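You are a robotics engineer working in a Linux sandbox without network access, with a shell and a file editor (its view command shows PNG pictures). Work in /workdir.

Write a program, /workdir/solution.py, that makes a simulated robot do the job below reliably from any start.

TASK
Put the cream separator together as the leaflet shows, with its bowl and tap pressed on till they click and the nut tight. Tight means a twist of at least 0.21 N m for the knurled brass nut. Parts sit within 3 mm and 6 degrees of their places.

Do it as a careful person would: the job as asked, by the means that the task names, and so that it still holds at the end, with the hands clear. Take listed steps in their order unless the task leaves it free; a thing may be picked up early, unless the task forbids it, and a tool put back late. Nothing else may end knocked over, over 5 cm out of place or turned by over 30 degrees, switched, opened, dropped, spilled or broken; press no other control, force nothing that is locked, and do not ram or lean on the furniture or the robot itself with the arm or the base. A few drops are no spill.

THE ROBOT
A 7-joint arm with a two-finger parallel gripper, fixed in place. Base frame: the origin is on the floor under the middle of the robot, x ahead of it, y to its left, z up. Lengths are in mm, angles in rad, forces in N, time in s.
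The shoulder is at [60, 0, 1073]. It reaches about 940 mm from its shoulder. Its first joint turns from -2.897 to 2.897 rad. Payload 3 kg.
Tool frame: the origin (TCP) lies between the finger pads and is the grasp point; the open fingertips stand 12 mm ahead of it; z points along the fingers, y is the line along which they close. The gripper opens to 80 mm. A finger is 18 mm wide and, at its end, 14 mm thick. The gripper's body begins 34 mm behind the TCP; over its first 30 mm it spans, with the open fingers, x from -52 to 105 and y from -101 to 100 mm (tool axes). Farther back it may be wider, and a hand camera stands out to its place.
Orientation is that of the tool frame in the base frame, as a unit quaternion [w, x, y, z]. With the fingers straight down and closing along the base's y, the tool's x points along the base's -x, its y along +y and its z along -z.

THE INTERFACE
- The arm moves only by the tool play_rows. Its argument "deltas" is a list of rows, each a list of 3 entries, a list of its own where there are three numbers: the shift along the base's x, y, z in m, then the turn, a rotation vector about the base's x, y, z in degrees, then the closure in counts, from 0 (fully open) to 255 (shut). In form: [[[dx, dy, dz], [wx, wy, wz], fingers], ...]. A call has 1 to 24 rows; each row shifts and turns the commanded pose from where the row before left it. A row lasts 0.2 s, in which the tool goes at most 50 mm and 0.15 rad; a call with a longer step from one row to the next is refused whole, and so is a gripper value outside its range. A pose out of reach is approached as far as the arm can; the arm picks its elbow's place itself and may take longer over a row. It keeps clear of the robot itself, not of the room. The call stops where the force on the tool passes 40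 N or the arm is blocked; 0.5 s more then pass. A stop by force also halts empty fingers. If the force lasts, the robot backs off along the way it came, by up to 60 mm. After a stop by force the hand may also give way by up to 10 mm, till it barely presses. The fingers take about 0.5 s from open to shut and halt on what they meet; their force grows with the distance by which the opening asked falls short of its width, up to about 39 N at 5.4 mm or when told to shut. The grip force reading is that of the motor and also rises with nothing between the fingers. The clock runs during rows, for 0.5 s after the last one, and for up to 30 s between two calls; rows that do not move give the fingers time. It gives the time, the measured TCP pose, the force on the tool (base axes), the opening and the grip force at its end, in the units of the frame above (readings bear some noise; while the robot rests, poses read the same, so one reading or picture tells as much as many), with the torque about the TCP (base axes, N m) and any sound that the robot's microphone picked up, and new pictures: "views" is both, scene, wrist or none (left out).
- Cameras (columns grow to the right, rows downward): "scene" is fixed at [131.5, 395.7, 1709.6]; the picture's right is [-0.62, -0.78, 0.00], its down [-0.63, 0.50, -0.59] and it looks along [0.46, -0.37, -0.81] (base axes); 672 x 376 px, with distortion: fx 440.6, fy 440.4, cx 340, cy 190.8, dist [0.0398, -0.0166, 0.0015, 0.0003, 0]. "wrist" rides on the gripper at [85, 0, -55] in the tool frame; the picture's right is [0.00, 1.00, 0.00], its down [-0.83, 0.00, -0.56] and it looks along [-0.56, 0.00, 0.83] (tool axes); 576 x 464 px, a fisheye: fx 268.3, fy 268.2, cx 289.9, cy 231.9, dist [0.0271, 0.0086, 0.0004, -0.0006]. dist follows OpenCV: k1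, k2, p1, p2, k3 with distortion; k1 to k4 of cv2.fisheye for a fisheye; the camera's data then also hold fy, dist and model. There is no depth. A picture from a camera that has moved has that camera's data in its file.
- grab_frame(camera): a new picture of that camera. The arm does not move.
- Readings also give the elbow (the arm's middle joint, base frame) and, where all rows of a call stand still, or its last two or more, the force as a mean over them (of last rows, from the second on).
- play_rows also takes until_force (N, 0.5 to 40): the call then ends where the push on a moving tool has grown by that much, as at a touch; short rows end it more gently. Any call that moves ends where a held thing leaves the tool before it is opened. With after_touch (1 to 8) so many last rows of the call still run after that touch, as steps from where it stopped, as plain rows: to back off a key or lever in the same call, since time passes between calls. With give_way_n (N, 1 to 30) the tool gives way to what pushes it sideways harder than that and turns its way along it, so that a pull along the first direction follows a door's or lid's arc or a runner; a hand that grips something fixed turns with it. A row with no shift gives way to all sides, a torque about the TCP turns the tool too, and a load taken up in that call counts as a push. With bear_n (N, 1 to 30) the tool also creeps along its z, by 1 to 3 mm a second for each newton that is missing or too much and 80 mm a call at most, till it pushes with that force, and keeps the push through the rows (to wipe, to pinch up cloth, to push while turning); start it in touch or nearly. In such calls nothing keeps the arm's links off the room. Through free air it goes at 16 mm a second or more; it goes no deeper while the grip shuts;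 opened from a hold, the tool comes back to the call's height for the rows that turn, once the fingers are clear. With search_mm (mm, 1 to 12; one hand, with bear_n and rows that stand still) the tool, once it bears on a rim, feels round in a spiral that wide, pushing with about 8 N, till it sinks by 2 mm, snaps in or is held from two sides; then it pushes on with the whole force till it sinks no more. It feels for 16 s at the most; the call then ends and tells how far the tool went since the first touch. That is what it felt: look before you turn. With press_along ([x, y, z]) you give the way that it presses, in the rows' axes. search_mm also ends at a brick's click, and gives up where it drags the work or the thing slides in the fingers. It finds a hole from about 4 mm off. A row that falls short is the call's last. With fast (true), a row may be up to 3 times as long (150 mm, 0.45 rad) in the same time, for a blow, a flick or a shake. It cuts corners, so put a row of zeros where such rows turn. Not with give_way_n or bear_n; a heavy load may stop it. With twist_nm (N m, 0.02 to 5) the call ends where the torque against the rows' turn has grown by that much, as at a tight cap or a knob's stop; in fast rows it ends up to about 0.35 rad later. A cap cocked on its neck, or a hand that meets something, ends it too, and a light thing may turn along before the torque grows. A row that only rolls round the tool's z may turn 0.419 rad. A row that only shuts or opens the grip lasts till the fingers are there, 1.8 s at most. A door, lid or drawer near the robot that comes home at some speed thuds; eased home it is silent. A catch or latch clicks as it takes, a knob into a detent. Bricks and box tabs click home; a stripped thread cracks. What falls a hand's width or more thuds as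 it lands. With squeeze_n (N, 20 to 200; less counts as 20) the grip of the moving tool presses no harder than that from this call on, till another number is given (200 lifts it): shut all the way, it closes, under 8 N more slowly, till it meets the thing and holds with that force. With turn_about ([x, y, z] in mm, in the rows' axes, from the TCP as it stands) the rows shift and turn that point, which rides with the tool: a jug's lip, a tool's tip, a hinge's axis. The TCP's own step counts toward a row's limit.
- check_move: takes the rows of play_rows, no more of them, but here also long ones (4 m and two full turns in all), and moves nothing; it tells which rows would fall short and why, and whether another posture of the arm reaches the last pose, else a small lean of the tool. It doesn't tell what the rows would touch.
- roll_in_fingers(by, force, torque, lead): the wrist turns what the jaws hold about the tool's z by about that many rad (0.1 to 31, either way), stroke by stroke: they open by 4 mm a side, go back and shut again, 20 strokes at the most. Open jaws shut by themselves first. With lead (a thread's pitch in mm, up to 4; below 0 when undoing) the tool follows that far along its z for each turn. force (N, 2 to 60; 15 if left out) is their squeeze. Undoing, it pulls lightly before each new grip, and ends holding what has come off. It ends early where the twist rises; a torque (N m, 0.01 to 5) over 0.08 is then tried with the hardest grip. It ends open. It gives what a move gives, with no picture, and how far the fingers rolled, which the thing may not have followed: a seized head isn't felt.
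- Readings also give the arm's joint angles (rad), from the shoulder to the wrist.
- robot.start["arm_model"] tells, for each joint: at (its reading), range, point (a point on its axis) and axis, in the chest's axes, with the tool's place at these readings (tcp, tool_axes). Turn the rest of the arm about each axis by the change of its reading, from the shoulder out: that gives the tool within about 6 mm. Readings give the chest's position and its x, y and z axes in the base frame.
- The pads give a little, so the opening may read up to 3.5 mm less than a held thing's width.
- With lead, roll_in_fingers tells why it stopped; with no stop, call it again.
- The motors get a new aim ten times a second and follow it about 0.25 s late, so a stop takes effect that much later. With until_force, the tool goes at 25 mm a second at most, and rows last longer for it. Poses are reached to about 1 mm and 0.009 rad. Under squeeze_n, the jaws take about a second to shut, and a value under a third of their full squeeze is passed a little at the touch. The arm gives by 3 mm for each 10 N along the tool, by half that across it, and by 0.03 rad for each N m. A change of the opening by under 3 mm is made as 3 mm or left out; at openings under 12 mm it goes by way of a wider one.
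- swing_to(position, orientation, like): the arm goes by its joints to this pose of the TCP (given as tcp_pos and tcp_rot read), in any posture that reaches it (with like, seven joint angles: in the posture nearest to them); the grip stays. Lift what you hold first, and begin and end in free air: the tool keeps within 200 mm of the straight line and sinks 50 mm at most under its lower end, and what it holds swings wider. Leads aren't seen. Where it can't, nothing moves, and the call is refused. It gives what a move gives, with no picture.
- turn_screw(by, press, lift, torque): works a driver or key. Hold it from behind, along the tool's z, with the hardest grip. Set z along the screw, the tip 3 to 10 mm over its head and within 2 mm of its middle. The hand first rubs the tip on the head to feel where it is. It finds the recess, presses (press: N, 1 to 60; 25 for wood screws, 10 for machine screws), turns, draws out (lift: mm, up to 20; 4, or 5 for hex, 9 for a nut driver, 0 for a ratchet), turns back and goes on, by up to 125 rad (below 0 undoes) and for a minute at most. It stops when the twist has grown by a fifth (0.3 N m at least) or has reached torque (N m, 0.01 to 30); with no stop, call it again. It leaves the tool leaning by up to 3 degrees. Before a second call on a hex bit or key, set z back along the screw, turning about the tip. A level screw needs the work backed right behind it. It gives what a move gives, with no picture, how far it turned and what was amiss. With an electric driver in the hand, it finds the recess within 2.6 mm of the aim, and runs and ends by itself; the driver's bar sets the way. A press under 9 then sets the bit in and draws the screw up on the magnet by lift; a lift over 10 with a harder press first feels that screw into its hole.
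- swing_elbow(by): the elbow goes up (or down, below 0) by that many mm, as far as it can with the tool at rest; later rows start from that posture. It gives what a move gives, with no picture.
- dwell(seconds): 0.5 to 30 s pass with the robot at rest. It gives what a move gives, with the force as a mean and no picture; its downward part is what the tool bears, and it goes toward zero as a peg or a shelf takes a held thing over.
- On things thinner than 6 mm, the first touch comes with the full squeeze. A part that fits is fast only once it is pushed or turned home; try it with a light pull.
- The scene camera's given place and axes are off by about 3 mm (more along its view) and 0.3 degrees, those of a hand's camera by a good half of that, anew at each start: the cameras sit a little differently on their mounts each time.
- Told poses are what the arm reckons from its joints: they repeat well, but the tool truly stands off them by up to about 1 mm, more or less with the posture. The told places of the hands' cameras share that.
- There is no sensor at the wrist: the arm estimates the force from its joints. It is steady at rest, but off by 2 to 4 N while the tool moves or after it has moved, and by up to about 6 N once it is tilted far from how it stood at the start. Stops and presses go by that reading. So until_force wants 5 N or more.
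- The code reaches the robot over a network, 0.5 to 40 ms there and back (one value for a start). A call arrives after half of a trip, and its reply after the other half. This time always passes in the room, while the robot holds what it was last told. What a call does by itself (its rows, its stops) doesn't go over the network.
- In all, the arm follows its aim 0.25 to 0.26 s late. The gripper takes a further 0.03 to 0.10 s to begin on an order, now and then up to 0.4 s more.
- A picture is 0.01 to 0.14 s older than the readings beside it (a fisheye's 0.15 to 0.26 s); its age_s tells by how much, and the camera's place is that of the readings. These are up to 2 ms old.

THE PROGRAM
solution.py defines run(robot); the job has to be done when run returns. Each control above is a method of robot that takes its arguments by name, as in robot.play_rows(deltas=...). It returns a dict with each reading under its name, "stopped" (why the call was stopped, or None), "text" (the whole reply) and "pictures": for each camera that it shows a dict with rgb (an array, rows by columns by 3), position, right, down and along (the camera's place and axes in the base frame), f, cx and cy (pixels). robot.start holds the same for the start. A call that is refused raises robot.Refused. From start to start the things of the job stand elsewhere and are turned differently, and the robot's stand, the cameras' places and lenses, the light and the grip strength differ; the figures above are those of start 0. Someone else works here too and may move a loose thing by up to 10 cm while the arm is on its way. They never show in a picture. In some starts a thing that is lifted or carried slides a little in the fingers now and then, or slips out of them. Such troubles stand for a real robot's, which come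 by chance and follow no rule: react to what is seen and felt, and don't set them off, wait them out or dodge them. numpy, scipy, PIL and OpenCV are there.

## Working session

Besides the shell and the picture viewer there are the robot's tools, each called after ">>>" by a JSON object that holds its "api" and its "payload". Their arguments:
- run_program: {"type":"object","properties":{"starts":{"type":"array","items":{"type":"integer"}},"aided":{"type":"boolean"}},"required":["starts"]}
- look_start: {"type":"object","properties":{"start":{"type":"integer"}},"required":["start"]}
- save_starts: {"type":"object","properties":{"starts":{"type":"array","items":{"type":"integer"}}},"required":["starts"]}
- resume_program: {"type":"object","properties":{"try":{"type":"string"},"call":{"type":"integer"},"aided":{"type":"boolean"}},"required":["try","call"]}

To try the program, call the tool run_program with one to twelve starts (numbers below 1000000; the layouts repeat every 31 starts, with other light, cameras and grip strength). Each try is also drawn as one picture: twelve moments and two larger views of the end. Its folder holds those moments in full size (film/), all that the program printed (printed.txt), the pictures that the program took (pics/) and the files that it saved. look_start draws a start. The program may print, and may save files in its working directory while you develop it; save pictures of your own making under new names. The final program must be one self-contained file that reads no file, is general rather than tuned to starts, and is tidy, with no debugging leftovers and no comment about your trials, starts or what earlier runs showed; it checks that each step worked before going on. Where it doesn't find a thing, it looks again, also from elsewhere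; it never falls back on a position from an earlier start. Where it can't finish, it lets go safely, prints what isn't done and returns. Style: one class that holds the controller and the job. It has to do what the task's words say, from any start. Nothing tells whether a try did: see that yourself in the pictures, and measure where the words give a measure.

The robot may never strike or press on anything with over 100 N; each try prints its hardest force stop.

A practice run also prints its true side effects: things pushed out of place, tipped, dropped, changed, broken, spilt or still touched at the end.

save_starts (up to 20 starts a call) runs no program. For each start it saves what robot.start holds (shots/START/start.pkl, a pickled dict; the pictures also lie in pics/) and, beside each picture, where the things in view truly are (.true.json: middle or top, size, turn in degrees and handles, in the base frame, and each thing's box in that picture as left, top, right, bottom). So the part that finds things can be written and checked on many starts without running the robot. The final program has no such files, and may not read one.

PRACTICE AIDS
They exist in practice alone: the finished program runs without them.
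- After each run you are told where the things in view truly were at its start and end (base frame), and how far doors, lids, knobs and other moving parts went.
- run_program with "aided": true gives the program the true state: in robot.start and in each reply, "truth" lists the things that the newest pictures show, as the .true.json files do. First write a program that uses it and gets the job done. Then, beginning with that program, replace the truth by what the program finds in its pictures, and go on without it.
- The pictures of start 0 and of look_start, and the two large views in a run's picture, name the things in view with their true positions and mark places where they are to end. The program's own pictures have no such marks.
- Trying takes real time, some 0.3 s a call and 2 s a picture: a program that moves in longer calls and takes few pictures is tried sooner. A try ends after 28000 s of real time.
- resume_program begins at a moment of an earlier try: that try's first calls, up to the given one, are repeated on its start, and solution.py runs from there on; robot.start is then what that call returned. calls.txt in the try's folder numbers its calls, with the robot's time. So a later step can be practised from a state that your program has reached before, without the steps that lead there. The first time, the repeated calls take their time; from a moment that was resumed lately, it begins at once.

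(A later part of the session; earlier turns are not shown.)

```bash
cd /workdir/src && wc -l *.py && cat a_head.py b_shapes.py
```

```text
   69 a_head.py
  126 b_shapes.py
  305 c_vision.py
  184 d_arm.py
  525 e_job.py
   61 z_log.py
 1270 total
"""Puts the cream separator together.

The hand camera is calibrated on the stand, and all parts are found by matching their
known shapes to the pictures. Each part is then looked at from close by, picked up with
a grasp that keeps the whole arm clear, measured in the fingers, set down by touch and
checked in a picture. Lengths are in mm and forces in N; tool angles are in degrees.
"""
import re
from types import SimpleNamespace

import cv2
import numpy as np
from scipy.spatial.transform import Rotation

TABLE = 740.0
UP = np.array([0.0, 0.0, 1.0])
STRETCHED = 0.6                      # the elbow's angle (rad) at which the reach ends
SWIVELS = (0, -0.5, 0.5, -1.0, 1.0)  # angles (rad) of the third joint that are tried
BLOCKED = 1000                       # from this cost on a pose isn't clear


# ---------------------------------------------------------------- geometry

def unit(v):
    return v / (np.linalg.norm(v, axis=-1, keepdims=True) + 1e-12)


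def heading(degrees):
    a = np.radians(degrees)
    return np.stack([np.cos(a), np.sin(a), 0 * a], -1)


def wrap(degrees):
    return (degrees + 180) % 360 - 180


def frame(position, yaw=0.0):
    """The 4 x 4 pose of something that stands upright."""
    pose = np.eye(4)
    pose[:3, :3] = Rotation.from_euler("z", yaw, degrees=True).as_matrix()
    pose[:3, 3] = position
    return pose


def placed(pose, points):
    return points @ pose[:3, :3].T + pose[:3, 3]


def raised(pose, height):
    return frame(height * UP) @ pose


def turned(pose, step):
    """The pose turned about its own z in steps of so many degrees."""
    return np.array([pose @ frame(0 * UP, yaw) for yaw in range(0, 360, step)])


def yaw_of(pose):
    return np.degrees(np.arctan2(pose[1, 0], pose[0, 0]))


def tilt_of(pose):
    return np.degrees(np.arccos(np.clip(pose[2, 2], -1, 1)))


def circle(r, z, count):
    return r * heading(np.arange(count) * 360 / count) + z * UP


# ---------------------------------------------------------------- shapes

# Hues as log(R/G) and log(G/B), less those of the table's wood, and how far they may be off.
HUES = {
    "wood": (0.0, 0.0, 0.09), "plain": (-0.14, -0.15, 0.1), "red": (0.75, 0.0, 0.35),
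    "blue": (-0.62, -0.6, 0.35), "yellow": (0.02, 0.75, 0.35), "orange": (0.38, 0.4, 0.22),
    "brass": (0.07, 0.4, 0.25), "black": (-0.08, -0.1, 0.2),
}


def shape(hue, body, rings, patches, sides=(), lines=(), spots=(), channel=(), stands_at=0.0, sunk=-1.0):
    """A solid of revolution about z, with (r, z) counted from the middle of its foot.

    body is its section, rings are the circles that show as edges, patches the circles
    that show its hue and sides the stretches of the section that give an outline.
    lines and spots are the straight edges and coloured points of what isn't round,
    and channel the coloured points of a spout's channel, which runs along x.
    A part waits stands_at above the table, hidden in a holder up to sunk.
    """
    section = np.zeros((640, 320), np.uint8)
    if body:
        cv2.fillPoly(section, [np.round(2 * np.array(body)).astype(np.int32)], 1)
    return SimpleNamespace(
        hue=hue, body=body, section=section, rings=rings, sides=sides, lines=np.array(lines, float),
        spots=np.vstack([circle(r, z, 6) for r, z in patches] + list(spots)),
        channel=np.array(channel, float).reshape(-1, 3), stands_at=stands_at, sunk=sunk,
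        reach=max((r + 8 for r, *_ in [*body, *channel]), default=0),
        radius=max((r for r, _ in body), default=0), height=max((z for _, z in body), default=0))


def outline(*corners):
    return [(corners[i - 1], corners[i]) for i in range(len(corners))]


def spout_shape(hue, hole, length):
    return shape(
        hue, [(hole, 22), (56, 8), (56, 0), (60, 6), (60, 26), (57, 26), (57, 11), (hole, 24.5)],
        [(60, 25.7), (57, 25.6), (hole + 0.5, 24.3)], [(48, 15), (hole + 6, 22)],
        lines=[[(66, y, 20), (length - 4, y, 20)] for y in (-10.5, 10.5)],
        channel=[(x, y, 17) for x in (80, 90, 100, 110) for y in (-7, 0, 7)])


SHAPES = {
    "leaflet": shape(
        "plain", [], [], [], lines=outline((0, -207, 2), (0, 207, 2), (138, 207, 270), (138, -207, 270)),
        spots=[(138 * t, y, 270 * t) for t in (0.03, 0.3, 0.6, 0.97) for y in np.linspace(-200, 200, 7)]),
    "can": shape(
        "plain", [(0, 0), (62, 0), (62, 150), (40, 185), (45, 215), (0, 215)], [(62, 0), (45, 215)],
        [(45, 170), (20, 215)], sides=[[(62, 10), (62, 140)], [(60, 153), (42, 182)]]),
    "stand": shape(
        "red", [(0, 0), (44, 0), (32, 60), (50, 96), (60, 127), (57, 127), (49.5, 99.5), (0, 99.5)],
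        [(60, 127), (57.1, 127.2), (49.3, 99.2)], [(58.5, 127), (35, 99.5), (38, 70), (55, 6)],
        lines=outline((65, 75, 4), (-65, 75, 4), (-65, -75, 4), (65, -75, 4))
        + [[(100, y, 23), (165, y, 23)] for y in (-11, 11)]),
    "base": shape(
        "plain", [(0, 0), (37, 0), (37, 6), (30, 7), (11, 24.5), (7.5, 25), (7.5, 72.5), (6.3, 74), (0, 74)],
        [(37, 0), (37, 5.8), (31, 6.75), (28.75, 6.75), (11, 24.5), (7.6, 24.3), (7.5, 72.5), (6.3, 74)],
        [(35, 6), (26, 11), (16, 20), (3, 74)], sides=[[(7.5, 28), (7.5, 70)]]),
    "white disc": shape(
        "plain", [(0, 0), (29, 0), (29, 2), (11.5, 21), (0, 21)],
        [(29, 0), (29, 2.3), (11.5, 21), (8.3, 21)], [(26, 5), (20, 12), (14, 18)],
        sides=[[(27, 4.2), (13, 19.4)]], stands_at=29),
    "red disc": shape(
        "red", [(0, 0), (29, 0), (29, 2), (11.5, 20), (11.5, 30), (0, 30)],
        [(29, 0), (29, 2.3), (11.5, 20), (11.5, 30), (8.3, 30)], [(26, 5), (20, 12), (14, 18)],
        sides=[[(27, 4.2), (13, 19.4)]], stands_at=29),
    "hood": shape(
        "plain", [(0, 0), (35, 0), (35, 26.6), (15.5, 46), (15.5, 58), (0, 58)],
        [(35, 0), (35, 26.6), (15.5, 46), (15.5, 58), (8, 58)], [(30, 31), (21, 40), (12, 58)],
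        sides=[[(35, 2), (35, 25)], [(15.5, 48), (15.5, 56)]]),
    "nut": shape(
        "brass", [(0, 0), (14, 0), (14, 12), (0, 12)],
        [(14, 0), (14, 12), (7.8, 12)], [(11, 12)], sides=[[(14, 2), (14, 10)]]),
    "blue spout": spout_shape("blue", 29, 117),
    "yellow spout": spout_shape("yellow", 18, 130),
    "chamber": shape(
        "plain", [(0, 0), (56, 0), (60, 6), (60, 46), (57, 46), (57, 22), (29, 22), (29, 32.4), (26, 32.4), (26, 22), (0, 22)],
        [(60, 46), (57, 46), (29, 32.4), (26, 32.4)], [(58.5, 46), (43, 22), (15, 22)]),
    "float": shape(
        "orange", [(0, 0), (24, 0), (24, 7.2), (6, 9.5), (6, 21), (0, 22)],
        [(24.3, 3), (23.75, 7.25), (6, 9.5), (6, 19.75)], [(20, 8), (11, 9)]),
    "tank": shape(
        "plain", [(0, 0), (58, 0), (60, 8), (92, 37), (98, 91), (94, 91), (88.4, 38), (58, 9.8), (10.5, 9.8), (10.5, 25.7), (0, 25.7)],
        [(100, 91), (94, 91), (88.4, 37.7), (58.2, 9.8), (8.4, 25.7)], [(96, 91), (73, 25), (35, 11)]),
    "tap": shape(
        "black", [(0, 0), (6.8, 0), (6.8, 21), (3.5, 22), (3.5, 89), (11, 90), (11, 105), (8, 108), (0, 108)],
        [(6.8, 1), (10.8, 90), (10.8, 104.7), (8, 107.7)], [(4, 108), (8, 96), (0, 70), (0, 45)],
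        sides=[[(6.8, 3), (6.8, 20)], [(3.5, 26), (3.5, 84)], [(10.8, 91), (10.8, 103)]], sunk=22),
}


def step(kind, seat, entry, tip, opening, width, slant, rests=None, on=None, turn=None, fasten=None,
         wall=0.0, roll=0.0, squeeze=200):
    """One step of the leaflet; heights are those of the part's foot above the table.

    The part is lined up at entry with the one that it goes on (else with the stand), is
    lowered till it rests and ends at seat, turned by turn from the crank if that matters.
    The fingertips take it tip above its foot, pitched by up to slant: across its middle, where
    it is width wide, or by its wall at that radius, rolled to the wall's slope.
    """
    form = SHAPES[kind]
    return SimpleNamespace(
        kind=kind, form=form, seat=seat, entry=entry, rests=rests or seat, on=on, turn=turn, fasten=fasten,
        tip=tip, opening=opening, width=width, wall=wall, roll=roll, slant=slant, squeeze=squeeze,
        rise=form.height - tip + 35, pose=None, holder=[], seated=False)


def leaflet_steps():
    disc = dict(entry=186, rests=144, tip=-6, opening=74, width=57.5, slant=24, squeeze=20)
    return [
        step("base", seat=104, entry=126, rests=105, tip=48, opening=32, width=15.5, slant=48, fasten="press_home"),
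        *(step("white disc", seat=110.2 + 3.9 * i, **disc) for i in range(5)),
        step("red disc", seat=129.8, **disc),
        step("hood", seat=109, entry=186, tip=47.5, opening=46, width=29, slant=48),
        step("nut", seat=166.4, entry=186, rests=175.3, tip=1.5, opening=42, width=26, slant=48, fasten="tighten"),
        step("blue spout", seat=122, entry=140, tip=20, opening=9, width=2, slant=12, turn=125, wall=59),
        step("yellow spout", seat=142, entry=168, tip=18, opening=9, width=2, slant=12, turn=-125, wall=59),
        step("chamber", seat=162, entry=188, tip=23.4, opening=66, width=57.5, slant=24),
        step("float", seat=184, entry=204, tip=11, opening=22, width=11, slant=48, on="chamber"),
        step("tank", seat=202, entry=220, tip=60.5, opening=30, width=3, slant=24, wall=93.5, roll=6),
        step("tap", seat=211.8, entry=236, rests=213, tip=86, opening=38, width=21, slant=60, on="tank", fasten="press_home"),
    ]


# Places to survey the table from: degrees round from the stand, mm short of it, and the hand's turn.
LOOKOUTS = [(32, 120, 0), (-30, 100, 0), (0, 150, 0), (0, 0, 180), (25, 0, 150), (-25, 0, -100), (50, 100, 30)]
```

```bash
cd /workdir/src && cat c_vision.py
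```

```text
# ---------------------------------------------------------------- pictures

def project(view, points):
    offsets = (points - view.position).astype(np.float32)
    x, y, z = (view.axes.astype(np.float32) @ offsets.reshape(-1, 3).T).reshape(3, *offsets.shape[:-1])
    k = view.dist
    if view.fisheye:
        r = np.sqrt(x * x + y * y) + 1e-6
        angle = np.arctan2(r, z)
        s = angle * angle
        scale = angle * (1 + s * (k[0] + s * (k[1] + s * (k[2] + s * k[3])))) / r
        u, v = x * scale, y * scale
    else:
        x, y = (np.clip(c / np.maximum(z, 1), -1.2, 1.2) for c in (x, y))
        s = x * x + y * y
        scale = 1 + s * (k[0] + s * (k[1] + s * k[4]))
        u = x * scale + 2 * k[2] * x * y + k[3] * (s + 2 * x * x)
        v = y * scale + k[2] * (s + 2 * y * y) + 2 * k[3] * x * y
    return np.stack([u * view.fx + view.cx, v * view.fy + view.cy], -1)


def sample(image, pixels, method=cv2.INTER_LINEAR):
    flat = pixels.reshape(-1, 2).astype(np.float32)
    padded = np.pad(flat, ((0, 1024 - len(flat) % 1024), (0, 0))).reshape(-1, 1024, 2)
    values = cv2.remap(image, padded, None, method).reshape(-1, *image.shape[2:])
    return values[:len(flat)].reshape(pixels.shape[:-1] + image.shape[2:])


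def make_view(picture):
    """A picture with its camera, its colour gradients and its hues."""
    rgb = picture["rgb"].astype(np.float32)
    smooth = cv2.GaussianBlur(rgb, (0, 0), 0.7)
    level = cv2.GaussianBlur(rgb.mean(2), (0, 0), 6)[..., None] + 15
    gx, gy = (cv2.Sobel(smooth, cv2.CV_32F, *d, ksize=1) / (2 * level) for d in ((1, 0), (0, 1)))
    xx, yy, xy = (gx * gx).sum(2), (gy * gy).sum(2), (gx * gy).sum(2)
    log = np.log(smooth + 8)
    return SimpleNamespace(
        position=np.array(picture["position"], float),
        axes=np.array([picture["right"], picture["down"], picture["along"]], float),
        fx=float(picture["f"]), fy=float(picture["fy"]), cx=float(picture["cx"]), cy=float(picture["cy"]),
        dist=[float(k) for k in picture["dist"]], fisheye=picture["model"] == "fisheye", gx=gx, gy=gy,
        grain=np.dstack([xx - yy, 2 * xy]) / (xx + yy + 0.045 ** 2)[..., None],
        colour=np.dstack([log[..., 0] - log[..., 1], log[..., 1] - log[..., 2], log[..., 1]]),
        clear=np.ones(rgb.shape[:2], np.float32), wood=None, wide=True)


def remount(view, change):
    """Shifts (mm) and turns (rad) a view's camera along and about its own axes."""
    view.position = view.position + change[:3] @ view.axes
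    view.axes = Rotation.from_rotvec(change[3:]).as_matrix().T @ view.axes


def mask_hand(view, tool, opening):
    """Marks the pixels that the hand or the lens's rim takes up."""
    rows, columns = np.indices(view.clear.shape)
    view.clear[np.hypot(columns - view.cx, rows - view.cy) > 1.12 * view.fx] = 0
    edge = project(view, placed(tool, np.array([(23, y, -33) for y in np.linspace(-130, 130, 27)])))
    outlines = [np.vstack([edge, [(edge[-1, 0], 999), (edge[0, 0], 999)]])]
    for side in (-1, 1):
        for low, high in (((13, 0, 14), (-10, 0, 16)), ((-10, 4, 17), (-36, 6, 30))):
            corners = [(x, side * (opening / 2 + y), z) for z, *ys in (low, high) for y in ys for x in (-10.5, 10.5)]
            outlines.append(cv2.convexHull(project(view, placed(tool, np.array(corners))).astype(np.float32)))
    for outline in outlines:
        cv2.fillPoly(view.clear, [outline.round().astype(np.int32)], 0)


def wood_colour(view, around):
    """The table's colour: the commonest one near a place on it."""
    points = np.concatenate([circle(r, 0, 90) for r in range(90, 260, 8)]) + (*around[:2], TABLE)
    pixels = project(view, points)
    colours = sample(view.colour, pixels)[sample(view.clear, pixels) > 0.99]
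    wood = np.median(colours, 0)
    for _ in range(4):
        wood = np.median(colours[np.argsort(np.abs(colours - wood) @ (1, 1, 0.15))[:len(colours) // 2]], 0)
    return wood


def likeness(view, hue, points):
    """How well the picture has that hue at these points (0 to 1), and whether it shows them."""
    pixels = project(view, points)
    colour = sample(view.colour, pixels) - view.wood
    a, b, tolerance = HUES[hue]
    like = np.clip(2 - 2 * np.hypot(colour[..., 0] - a, colour[..., 1] - b) / tolerance * 0.75, 0, 1)
    dark = np.clip((-0.45 - colour[..., 2]) / 0.3, 0, 1)
    if hue == "black":
        like = like * dark
    shown = sample(view.clear, pixels) > 0.99
    return like * shown, shown


def in_sight(form, points, eye):
    """Which points of a shape its own body doesn't hide from the eye (all in its frame)."""
    way = points[:, None] + unit(eye - points)[:, None] * np.arange(3, 2.2 * form.radius + form.height + 4, 1.5)[:, None]
    r = np.minimum(2 * np.hypot(way[..., 0], way[..., 1]) + 1.5, 319).astype(int)
    z = np.minimum(2 * way[..., 2] + 1.5, 639).astype(int)
    return ~((z > 1) & (form.section[np.maximum(z, 0), r] > 0)).any(1)


def edge_points(form, pose, eye, spacing=3.0, above=-1.0):
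    """Points on the edges that a shape shows to the eye, and the edges' directions there."""
    eye = placed(np.linalg.inv(pose), eye)
    points, tangents = [], []
    for r, z in form.rings:
        points.append(circle(r, z, int(np.clip(2 * np.pi * r / spacing, 48 / spacing, 192 / spacing))))
        tangents.append(np.cross(UP, points[-1]) / r)
    lines = list(form.lines)
    for (r0, z0), (r1, z1) in form.sides:
        cosine = (r0 + (r1 - r0) / (z1 - z0) * (eye[2] - z0)) / (np.hypot(*eye[:2]) + 1e-9)
        if abs(cosine) < 0.9:
            for sign in (-1, 1):
                out = heading(np.degrees(np.arctan2(eye[1], eye[0]) + sign * np.arccos(cosine)))
                lines.append((r0 * out + z0 * UP, r1 * out + z1 * UP))
    for a, b in lines:
        points.append(np.linspace(a, b, int(np.clip(np.linalg.norm(b - a) / spacing, 2, 72 / spacing))))
        tangents.append(np.tile(unit(b - a), (len(points[-1]), 1)))
    points, tangents = np.concatenate(points), np.concatenate(tangents)
    keep = in_sight(form, points, eye) & (points[:, 2] >= above)
    return placed(pose, points[keep]), tangents[keep] @ pose[:3, :3].T


def edge_normals(view, points, tangents):
    pixels = project(view, points)
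    along = unit(project(view, points + 0.1 * tangents) - pixels)
    return pixels, np.stack([along[..., 1], -along[..., 0]], -1)


def agreement(view, pixels, normals):
    """Near 1 where the picture has an edge with that normal, near 0 on plain ground."""
    grain = sample(view.grain, pixels)
    nx, ny = normals[..., 0], normals[..., 1]
    return grain[..., 0] * (nx * nx - ny * ny) + grain[..., 1] * 2 * nx * ny


def edge_match(view, form, pose, shifts, spacing, above):
    points, tangents = edge_points(form, pose, view.position, spacing, above)
    pixels, normals = project(view, points + shifts[:, None]), edge_normals(view, points, tangents)[1]
    shown = sample(view.clear, pixels) > 0.99
    return (agreement(view, pixels, normals) * shown).sum(1) / np.maximum(shown.sum(1), 0.6 * len(points) + 1)


def hue_match(view, form, pose, shifts):
    like, shown = likeness(view, form.hue, placed(pose, form.spots) + shifts[:, None])
    return like.sum(1) / np.maximum(shown.sum(1), 0.6 * len(form.spots))


def rating(views, form, pose, shifts=np.zeros((1, 3)), spacing=3.0, above=-1.0):
    """How well the best two views show the shape (0 to 1), for each shift of its pose.

    Hues count only in wide views; close to the hand its shadow spoils the pale ones.
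    """
    ratings = [np.maximum(edge_match(view, form, pose, shifts, spacing, above), 0)
               * (np.minimum(0.1 + 1.5 * hue_match(view, form, pose, shifts), 1) if view.wide else 1)
               for view in views]
    return np.sort(ratings, 0)[-2:].mean(0)


def channel_turn(views, form, pose):
    """The turn (degrees) that puts a spout's channel where its hue shows, and how well it does there."""
    points = np.array([placed(option, form.channel) for option in turned(pose, 2)])
    likes = np.sort([likeness(view, form.hue, points)[0].mean(1) for view in views], 0)[-2:].mean(0)
    likes = np.mean([np.roll(likes, shift) for shift in range(-3, 4)], 0)
    return wrap(2.0 * likes.argmax()), likes.max()


def search(views, form, tiles, count):
    """The likeliest places of a shape in 90 mm squares round these poses, as (rating, pose)."""
    cells, within = (np.stack(np.meshgrid(steps, steps, [0]), -1).reshape(-1, 3)
                     for steps in (np.arange(-40.5, 45, 9), np.array([-3.0, 0, 3])))
    found = []
    for pose in tiles:
        hues = np.sort([hue_match(view, form, pose, cells @ pose[:3, :3].T) for view in views], 0)[-2:].mean(0)
        shifts = (cells[hues > 0.3][:, None] + within).reshape(-1, 3) @ pose[:3, :3].T
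        if len(shifts):
            ratings = rating(views, form, pose, shifts, 8, form.sunk)
            for _ in range(2):
                shift = shifts[ratings.argmax()]
                found.append((ratings.max(), frame(shift) @ pose))
                ratings[np.linalg.norm(shifts - shift, axis=1) < 25] = 0
    return distinct(found, 20)[:count]


def distinct(found, apart):
    """The (rating, pose) pairs, best first, without those that lie close to a better one."""
    kept = []
    for entry in sorted(found, key=lambda entry: -entry[0]):
        if all(np.linalg.norm((entry[1] - other[1])[:2, 3]) > apart for other in kept):
            kept.append(entry)
    return kept


def fit(views, form, pose, spread, basis=None, above=-1.0, mount_spread=(0,) * 6):
    """Fits a shape to the edges in the views.

    spread says how far the pose may be off along (mm) and about (degrees) the axes of
    basis. With mount_spread the camera's seat is fitted too, and the views are corrected.
    Returns the rating, the pose and the camera's correction.
    """
    basis = frame(pose[:3, 3]) if basis is None else basis
    axes, pivot = basis[:3, :3], basis[:3, 3]
    spread = np.r_[spread, mount_spread] * np.tile([1, 1, 1] + [np.pi / 180] * 3, 2)
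    random, moved = np.random.default_rng(0), np.zeros(12)
    for reach in (30, 8, 2, 1.5, 1.5):
        offsets = np.linspace(-reach, reach, 121 if reach > 2 else 17)
        slopes, profiles = [], []
        for view in views:
            points, tangents = edge_points(form, pose, view.position, above=above)
            pixels, normals = edge_normals(view, points, tangents)
            across = pixels[:, None] + offsets[:, None] * normals[:, None]
            shown = sample(view.clear, across) > 0.99
            pull = np.stack([((project(view, points + 0.1 * e) - pixels) * normals).sum(1) for e in np.eye(3)], 1) / 0.1
            slopes.append(np.hstack([pull @ axes, np.cross(points - pivot, pull) @ axes, -pull @ view.axes.T,
                                     -np.cross(points - view.position, pull) @ view.axes.T]) * spread)
            if reach > 2:
                profiles.append(agreement(view, across, normals[:, None]) * shown)
            else:
                gx, gy = (sample(g, across, cv2.INTER_CUBIC) for g in (view.gx, view.gy))
                strength = np.linalg.norm(gx * normals[:, None, :1] + gy * normals[:, None, 1:], axis=2)
                profiles.append(strength * shown.all(1, keepdims=True))
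        slopes, profiles = np.concatenate(slopes), np.concatenate(profiles)
        if len(slopes) < 12:
            break
        step = (best_draw(slopes, profiles, reach, moved, random) if reach > 2
                else least_squares_step(slopes, profiles, offsets, moved))
        moved += step
        step = step * spread
        change = np.eye(4)
        change[:3, :3] = Rotation.from_rotvec(axes @ step[3:6]).as_matrix()
        change[:3, 3] = pivot + axes @ step[:3] - change[:3, :3] @ pivot
        pose, pivot = change @ pose, pivot + axes @ step[:3]
        for view in views:
            remount(view, step[6:])
    return rating(views, form, pose, above=above)[0], pose, (moved * spread)[6:]


def best_draw(slopes, profiles, reach, moved, random):
    """The step that brings most edge points onto edges, from ever narrower random draws."""
    skip = len(slopes) // 300 + 1
    slopes, profiles = slopes[::skip], np.pad(profiles[::skip], ((0, 0), (1, 1)))
    width = 1.0 if reach > 10 else 0.3
    draws = np.vstack([np.zeros(12), width * random.standard_normal((2500, 12))])
    for _ in range(5):
        index = np.clip(draws @ slopes.T * (60 / reach) + 61.5, 0, 122).astype(int)
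        score = profiles[np.arange(len(slopes)), index].mean(1) - 0.002 * ((draws + moved) ** 2).sum(1)
        best = draws[np.argsort(-score)[:25]]
        width *= 0.5
        draws = np.vstack([best, np.repeat(best, 30, 0) + width * random.standard_normal((750, 12))])
    return best[0]


def least_squares_step(slopes, profiles, offsets, moved):
    """The step that puts the edge points on the nearest peaks of contrast."""
    rows = np.arange(len(profiles))
    before, here, after = profiles[:, :-2], profiles[:, 1:-1], profiles[:, 2:]
    peaks = (here > before) & (here >= after) & (here > 0.02)
    i = (peaks * here * np.exp(-0.5 * (offsets[1:-1] / 1.5) ** 2)).argmax(1)
    a, b, c = before[rows, i], here[rows, i], after[rows, i]
    gaps = offsets[i + 1] + (offsets[1] - offsets[0]) * 0.5 * (a - c) / np.minimum(a - 2 * b + c, -1e-9)
    trust, step = peaks[rows, i] * np.minimum(b / 0.12, 1), np.zeros(12)
    gaps = np.where(trust > 0, gaps, 0)
    for _ in range(5):
        weighted = slopes.T * (trust / (1 + ((gaps - slopes @ step) / 0.5) ** 2))
        step = np.linalg.solve(weighted @ slopes + np.eye(12), weighted @ gaps - moved)
    return step


def red_column(view):
    """Where a red thing of the stand's height and width is on the table, and how well it matches."""
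    hue = view.colour[..., 0] - np.median(view.colour[..., 0])
    red = np.clip((hue - 0.27) / 0.25, 0, 1) * (np.abs(view.colour[..., 1] - np.median(view.colour[..., 1])) < 0.3)
    ground = np.stack(np.meshgrid(np.arange(0, 900, 4.0), np.arange(-800, 800, 4.0), [TABLE]), -1)[:, :, 0]
    spread, match = np.hypot(*np.meshgrid(*[np.arange(-80, 81, 4)] * 2)), 0
    for radius, height in ((65, 6), (40, 70), (60, 127)):
        disc = (spread < radius) / (spread < radius).sum()
        match += cv2.filter2D(sample(red.astype(np.float32), project(view, ground + height * UP)), -1, disc) / 3
    match *= np.linalg.norm(ground[..., :2], axis=2) < 860
    return match.max(), ground.reshape(-1, 3)[match.argmax()]


def refit(views, form, pose, play=3.0):
    """The rating and pose of a part that stands upright near this pose."""
    match, pose, _ = fit(views, form, pose, (play, play, 0, 0, 0, 0), above=form.sunk)
    if len(form.channel):
        turn, like = channel_turn(views, form, pose)
        match, pose, _ = fit(views, form, pose @ frame(0 * UP, turn), (1, 1, 0, 0, 0, 2))
        match *= min(like / 0.4, 1)
    return match, pose


def look_for(views, form, stand, count):
    """The likeliest poses of a part anywhere on the table, as (rating, pose)."""
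    tiles = [stand @ frame((ahead, left, form.stands_at)) for ahead in range(-230, 300, 90) for left in range(-630, 631, 90)]
    return [refit(views, form, pose) for _, pose in search(views, form, tiles, count)]


def find_leaflet(views, stand):
    shifts = np.array([stand[:3, :3] @ (ahead, left, 0) for ahead in range(-70, 71, 5) for left in range(-180, 181, 6)])
    poses = [stand @ frame((200, 0, 0), yaw) for yaw in range(-16, 17, 2)]
    ratings = np.array([rating(views, SHAPES["leaflet"], pose, shifts, 6) for pose in poses])
    i, j = np.unravel_index(ratings.argmax(), ratings.shape)
    return frame(shifts[j]) @ poses[i]


def wood_at(views, points):
    """Whether some view shows bare wood at these points of the table."""
    return np.max([likeness(view, "wood", points)[0] for view in views], 0) > 0.5
```

```bash
cd /workdir/src && cat d_arm.py
```

```text
# ---------------------------------------------------------------- arm and room

def tool_pose(position, yaw, pitch=0.0, roll=0.0):
    """Fingers down, closing across the heading yaw; pitch tips them forward and roll to the left."""
    pose = frame(position, yaw)
    pose[:3, :3] = pose[:3, :3] @ Rotation.from_euler("xy", [roll, -pitch], degrees=True).as_matrix() * [-1, 1, -1]
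    return pose


def make_arm(start):
    model, chest = start["arm_model"], np.array(start["chest position"])
    tool = frame(chest + model["tcp"])
    tool[:3, :3] = Rotation.from_matrix(np.transpose(model["tool_axes"])).as_matrix()
    return SimpleNamespace(rest=np.array(model["at"]), limits=np.array(model["range"]), tool=tool,
                           points=chest + model["point"], axes=unit(np.array(model["axis"])))


def forward(arm, joints):
    """The tool's poses and the joints' points and axes, for rows of joint angles."""
    chain = np.tile(np.eye(4), (len(joints), 1, 1))
    link, points, axes = chain.copy(), [], []
    for point, axis, angles in zip(arm.points, arm.axes, (joints - arm.rest).T):
        points.append(chain[:, :3, :3] @ point + chain[:, :3, 3])
        axes.append(chain[:, :3, :3] @ axis)
        link[:, :3, :3] = Rotation.from_rotvec(angles[:, None] * axis).as_matrix()
        link[:, :3, 3] = point - link[:, :3, :3] @ point
        chain = chain @ link
    return chain @ arm.tool, np.stack(points, 1), np.stack(axes, 1)


def postures(arm, poses, swivels, seed=None):
    """Joint angles for these tool poses with the third joint at swivels, and the room (rad) left to their limits."""
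    out = poses[:, :3, 3] - arm.points[0]
    bearings, yaws = np.arctan2(out[:, 1], out[:, 0]), np.arctan2(-poses[:, 1, 0], -poses[:, 0, 0])
    joints = np.zeros((len(poses), 7)) + ([0, 0.4, 0, 1.9, 0, 0.9, 0] if seed is None else seed)
    joints[:, 2] = swivels
    if seed is None:
        middle = arm.limits[6].mean()
        joints[:, 0] = bearings - 0.7 * swivels
        joints[:, 6] = middle + np.radians(wrap(np.degrees(bearings - yaws - middle)))
    for _ in range(20):
        tools, points, axes = forward(arm, joints)
        errors = np.hstack([(poses - tools)[:, :3, 3] / 500,
                            np.cross(tools[:, :3, :3], poses[:, :3, :3], axis=1).sum(2) / 2])
        slopes = np.concatenate([np.cross(axes, tools[:, None, :3, 3] - points) / 500, axes], 2)
        slopes[:, 2] = 0
        steps = slopes @ np.linalg.solve(slopes.transpose(0, 2, 1) @ slopes + 1e-3 * np.eye(6), errors[..., None])
        joints += np.clip(steps[..., 0], -0.3, 0.3)
        joints[:, 3] = np.maximum(joints[:, 3], STRETCHED)
    room = np.minimum(joints - arm.limits[:, 0], arm.limits[:, 1] - joints).min(1)
    return joints, np.where(np.abs(errors).max(1) < 2e-3, np.minimum(room, joints[:, 3] - STRETCHED), -1)


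def hand_balls():
    """Balls (x, y, z, radius) round the gripper's body and the camera, in the tool frame."""
    return np.array(
        [(0, y, -56, 24) for y in np.linspace(-80, 80, 9)] + [(0, y, -75, 32) for y in np.linspace(-72, 72, 7)]
        + [(-33, 0, -55, 23), (-33, 0, -78, 23), (95, 0, -66, 26), (55, 0, -85, 22), (0, 0, -125, 46)]
        + [(x, -56, -130, 30) for x in (-12, 12)], float)


def finger_balls(opening):
    return np.array([(x, side * (opening / 2 + y), z, r) for side in (-1, 1)
                     for x, y, z, r in ((-3, 7, 5, 7.5), (3, 7, 5, 7.5), (0, 9, -10, 10), (0, 14, -25, 13))])


def part_balls(form, pose):
    """Balls round a part."""
    r = min(form.radius, form.height / 2, 15)
    points = [circle(form.radius - r, z, int(form.radius / 5)) for z in np.linspace(r, form.height - r, 3)]
    points = placed(pose, np.vstack(points + [form.channel]))
    return np.c_[points, np.full(len(points), r)]


def block(pose, low, high, corner=0.0):
    """An obstacle: a box between two corners in the frame pose, with its upright edges rounded."""
    low, high = np.array(low, float), np.array(high, float)
    return SimpleNamespace(inverse=np.linalg.inv(pose @ frame((low + high) / 2)), half=(high - low) / 2, corner=corner)


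def post(pose, radius, height):
    return block(pose, (-radius, -radius, 0), (radius, radius, height), radius)


def stand_blocks(stand):
    """The blocks of the stand and those of its crank."""
    handle = stand @ tool_pose((86, 0, 23), 0, 90)
    return ([block(stand, (-65, -75, 0), (65, 75, 6)), post(stand, 46, 85), post(raised(stand, 85), 60, 42)],
            [block(stand, (55, -12, 10), (88, 12, 92)), post(handle, 11, 82)])


def part_blocks(form, pose):
    blocks = [post(pose, form.radius, form.height)]
    if len(form.lines):
        blocks.append(block(pose, (0, -12, 0), (form.lines[..., 0].max() + 4, 12, form.height)))
    return blocks


def distances(points, blocks):
    """How far each point lies outside the nearest block."""
    nearest = np.full(points.shape[:-1], 500.0)
    for one in blocks:
        x, y, z = np.moveaxis(np.abs(placed(one.inverse, points)) - one.half + (one.corner, one.corner, 0), -1, 0)
        flat = np.hypot(np.maximum(x, 0), np.maximum(y, 0)) + np.minimum(np.maximum(x, y), 0) - one.corner
        solid = np.hypot(np.maximum(flat, 0), np.maximum(z, 0)) + np.minimum(np.maximum(flat, z), 0)
        nearest = np.minimum(nearest, solid)
    return nearest


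def clearances(arm, joints, blocks, tips):
    """For rows of joint angles, the gap that is left beyond a safety margin.

    tips are further balls in the tool frame, which may come close to the table.
    """
    tools, points, axes = forward(arm, joints)
    links = np.array([(260, 0, 60), (320, 0, 60), (384, 0, 60), (60, 85, 40), (120, 85, 40), (180, 85, 40),
                      (0, 85, 55), (0, 0, 58)])
    body = hand_balls() + (0, 0, 0, 6)
    carried = np.vstack([body, tips])
    centres = np.concatenate([
        points[:, 4:5] - links[:, :1] * axes[:, 4:5] + links[:, 1:2] * axes[:, 5:6], points[:, 6:],
        carried[:, :3] @ tools[:, :3, :3].transpose(0, 2, 1) + tools[:, None, :3, 3]], 1)
    radii = np.r_[links[:, 2] + 12, 62, carried[:, 3]]
    over_table = (centres[..., 2] - TABLE - radii)[:, :len(radii) - len(tips)]
    return np.minimum((distances(centres, blocks) - radii).min(1), over_table.min(1))


def gap_costs(gaps):
    """What it costs to come that close; up to 8 mm of the safety margin may be used."""
    return np.maximum(20 - gaps, 0) ** 2 / 15 + 20 * np.maximum(-gaps, 0) + BLOCKED * (gaps < -8)


def best_postures(arm, poses, blocks, tips, rise=0.0):
    """The best joint angles for each tool pose, and their cost; the tool can also rise from there."""
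    swivels = np.repeat(SWIVELS, len(poses))
    poses = np.tile(poses, (len(SWIVELS), 1, 1))
    joints, room = postures(arm, poses, swivels)
    room = np.minimum(room, postures(arm, raised(poses, rise), swivels, joints)[1])
    gaps, reached = np.full(len(poses), -99.0), room > 0.015
    if reached.any():
        gaps[reached] = clearances(arm, joints[reached], blocks, tips)
    costs = (8 * np.abs(swivels) + 5 * np.abs(joints[:, 4]) + 40 * np.maximum(0.4 - room, 0)
             + 600 * np.maximum(0.1 - room, 0) + gap_costs(gaps)).reshape(len(SWIVELS), -1)
    best, index = costs.argmin(0), np.arange(costs.shape[1])
    return joints.reshape(len(SWIVELS), -1, 7)[best, index], costs[best, index]


def overhead(arm, pose, joints, height):
    """Joint angles that hold the tool over its pose at that height, drawn in as far as the reach needs."""
    inward = -unit((pose[:3, 3] - arm.points[0]) * (1, 1, 0))
    poses = np.array([frame(inward * pull) @ raised(pose, height - pose[2, 3]) for pull in range(0, 300, 20)])
    options, room = postures(arm, poses, joints[2], joints)
    return options[np.argmax(np.minimum(room, 0.1) + np.minimum(options[:, 3], STRETCHED + 0.25))]


def route(arm, start, end, blocks, tips):
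    """The lowest clear way from one posture to another, as the two postures between which the arm swings."""
    def lack(a, b, count, margin):
        return np.maximum(margin - clearances(arm, np.linspace(a, b, count), blocks, tips), 0).sum()

    if not lack(start, end, 60, 50):
        return start, end
    poses, options = forward(arm, np.array([start, end]))[0], []
    near = np.minimum(clearances(arm, np.array([start, end]), blocks, tips) - 1, 15)
    for height in np.arange(min(poses[:, 2, 3].max(), 1290), 1300, 30):
        first, last = (overhead(arm, pose, joints, height) for pose, joints in zip(poses, (start, end)))
        options.append((lack(start, first, 12, near[0]) + lack(first, last, 50, 30) + lack(last, end, 12, near[1]), first, last))
        if not options[-1][0]:
            break
    return min(options, key=lambda option: option[0])[1:]


def grasps(part, ways):
    """The tool poses that take a part, for rows of yaw, pitch and side of the wall, and how awkward they are."""
    yaws, pitches, sides = ways.T
    outs, slants = heading(yaws - 90 * sides), np.radians(np.abs(pitches))
    places = part.pose[:3, 3] + part.wall * outs + (part.tip + 12 * np.cos(slants) + 10 * np.sin(slants))[:, None] * UP
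    poses = np.array([tool_pose(*row) for row in zip(places, yaws, pitches, sides * part.roll)])
    costs = np.abs(pitches) + 30 * (pitches != 0) * (part.slant < 36) + BLOCKED * (np.abs(pitches) > part.slant)
    if part.kind == "tank":
        costs += 50 * (outs @ part.pose[:3, 3] > 0)
    if part.turn is not None:
        costs += BLOCKED * (outs @ part.pose[:3, 0] > 0.87)
    return poses, costs
```

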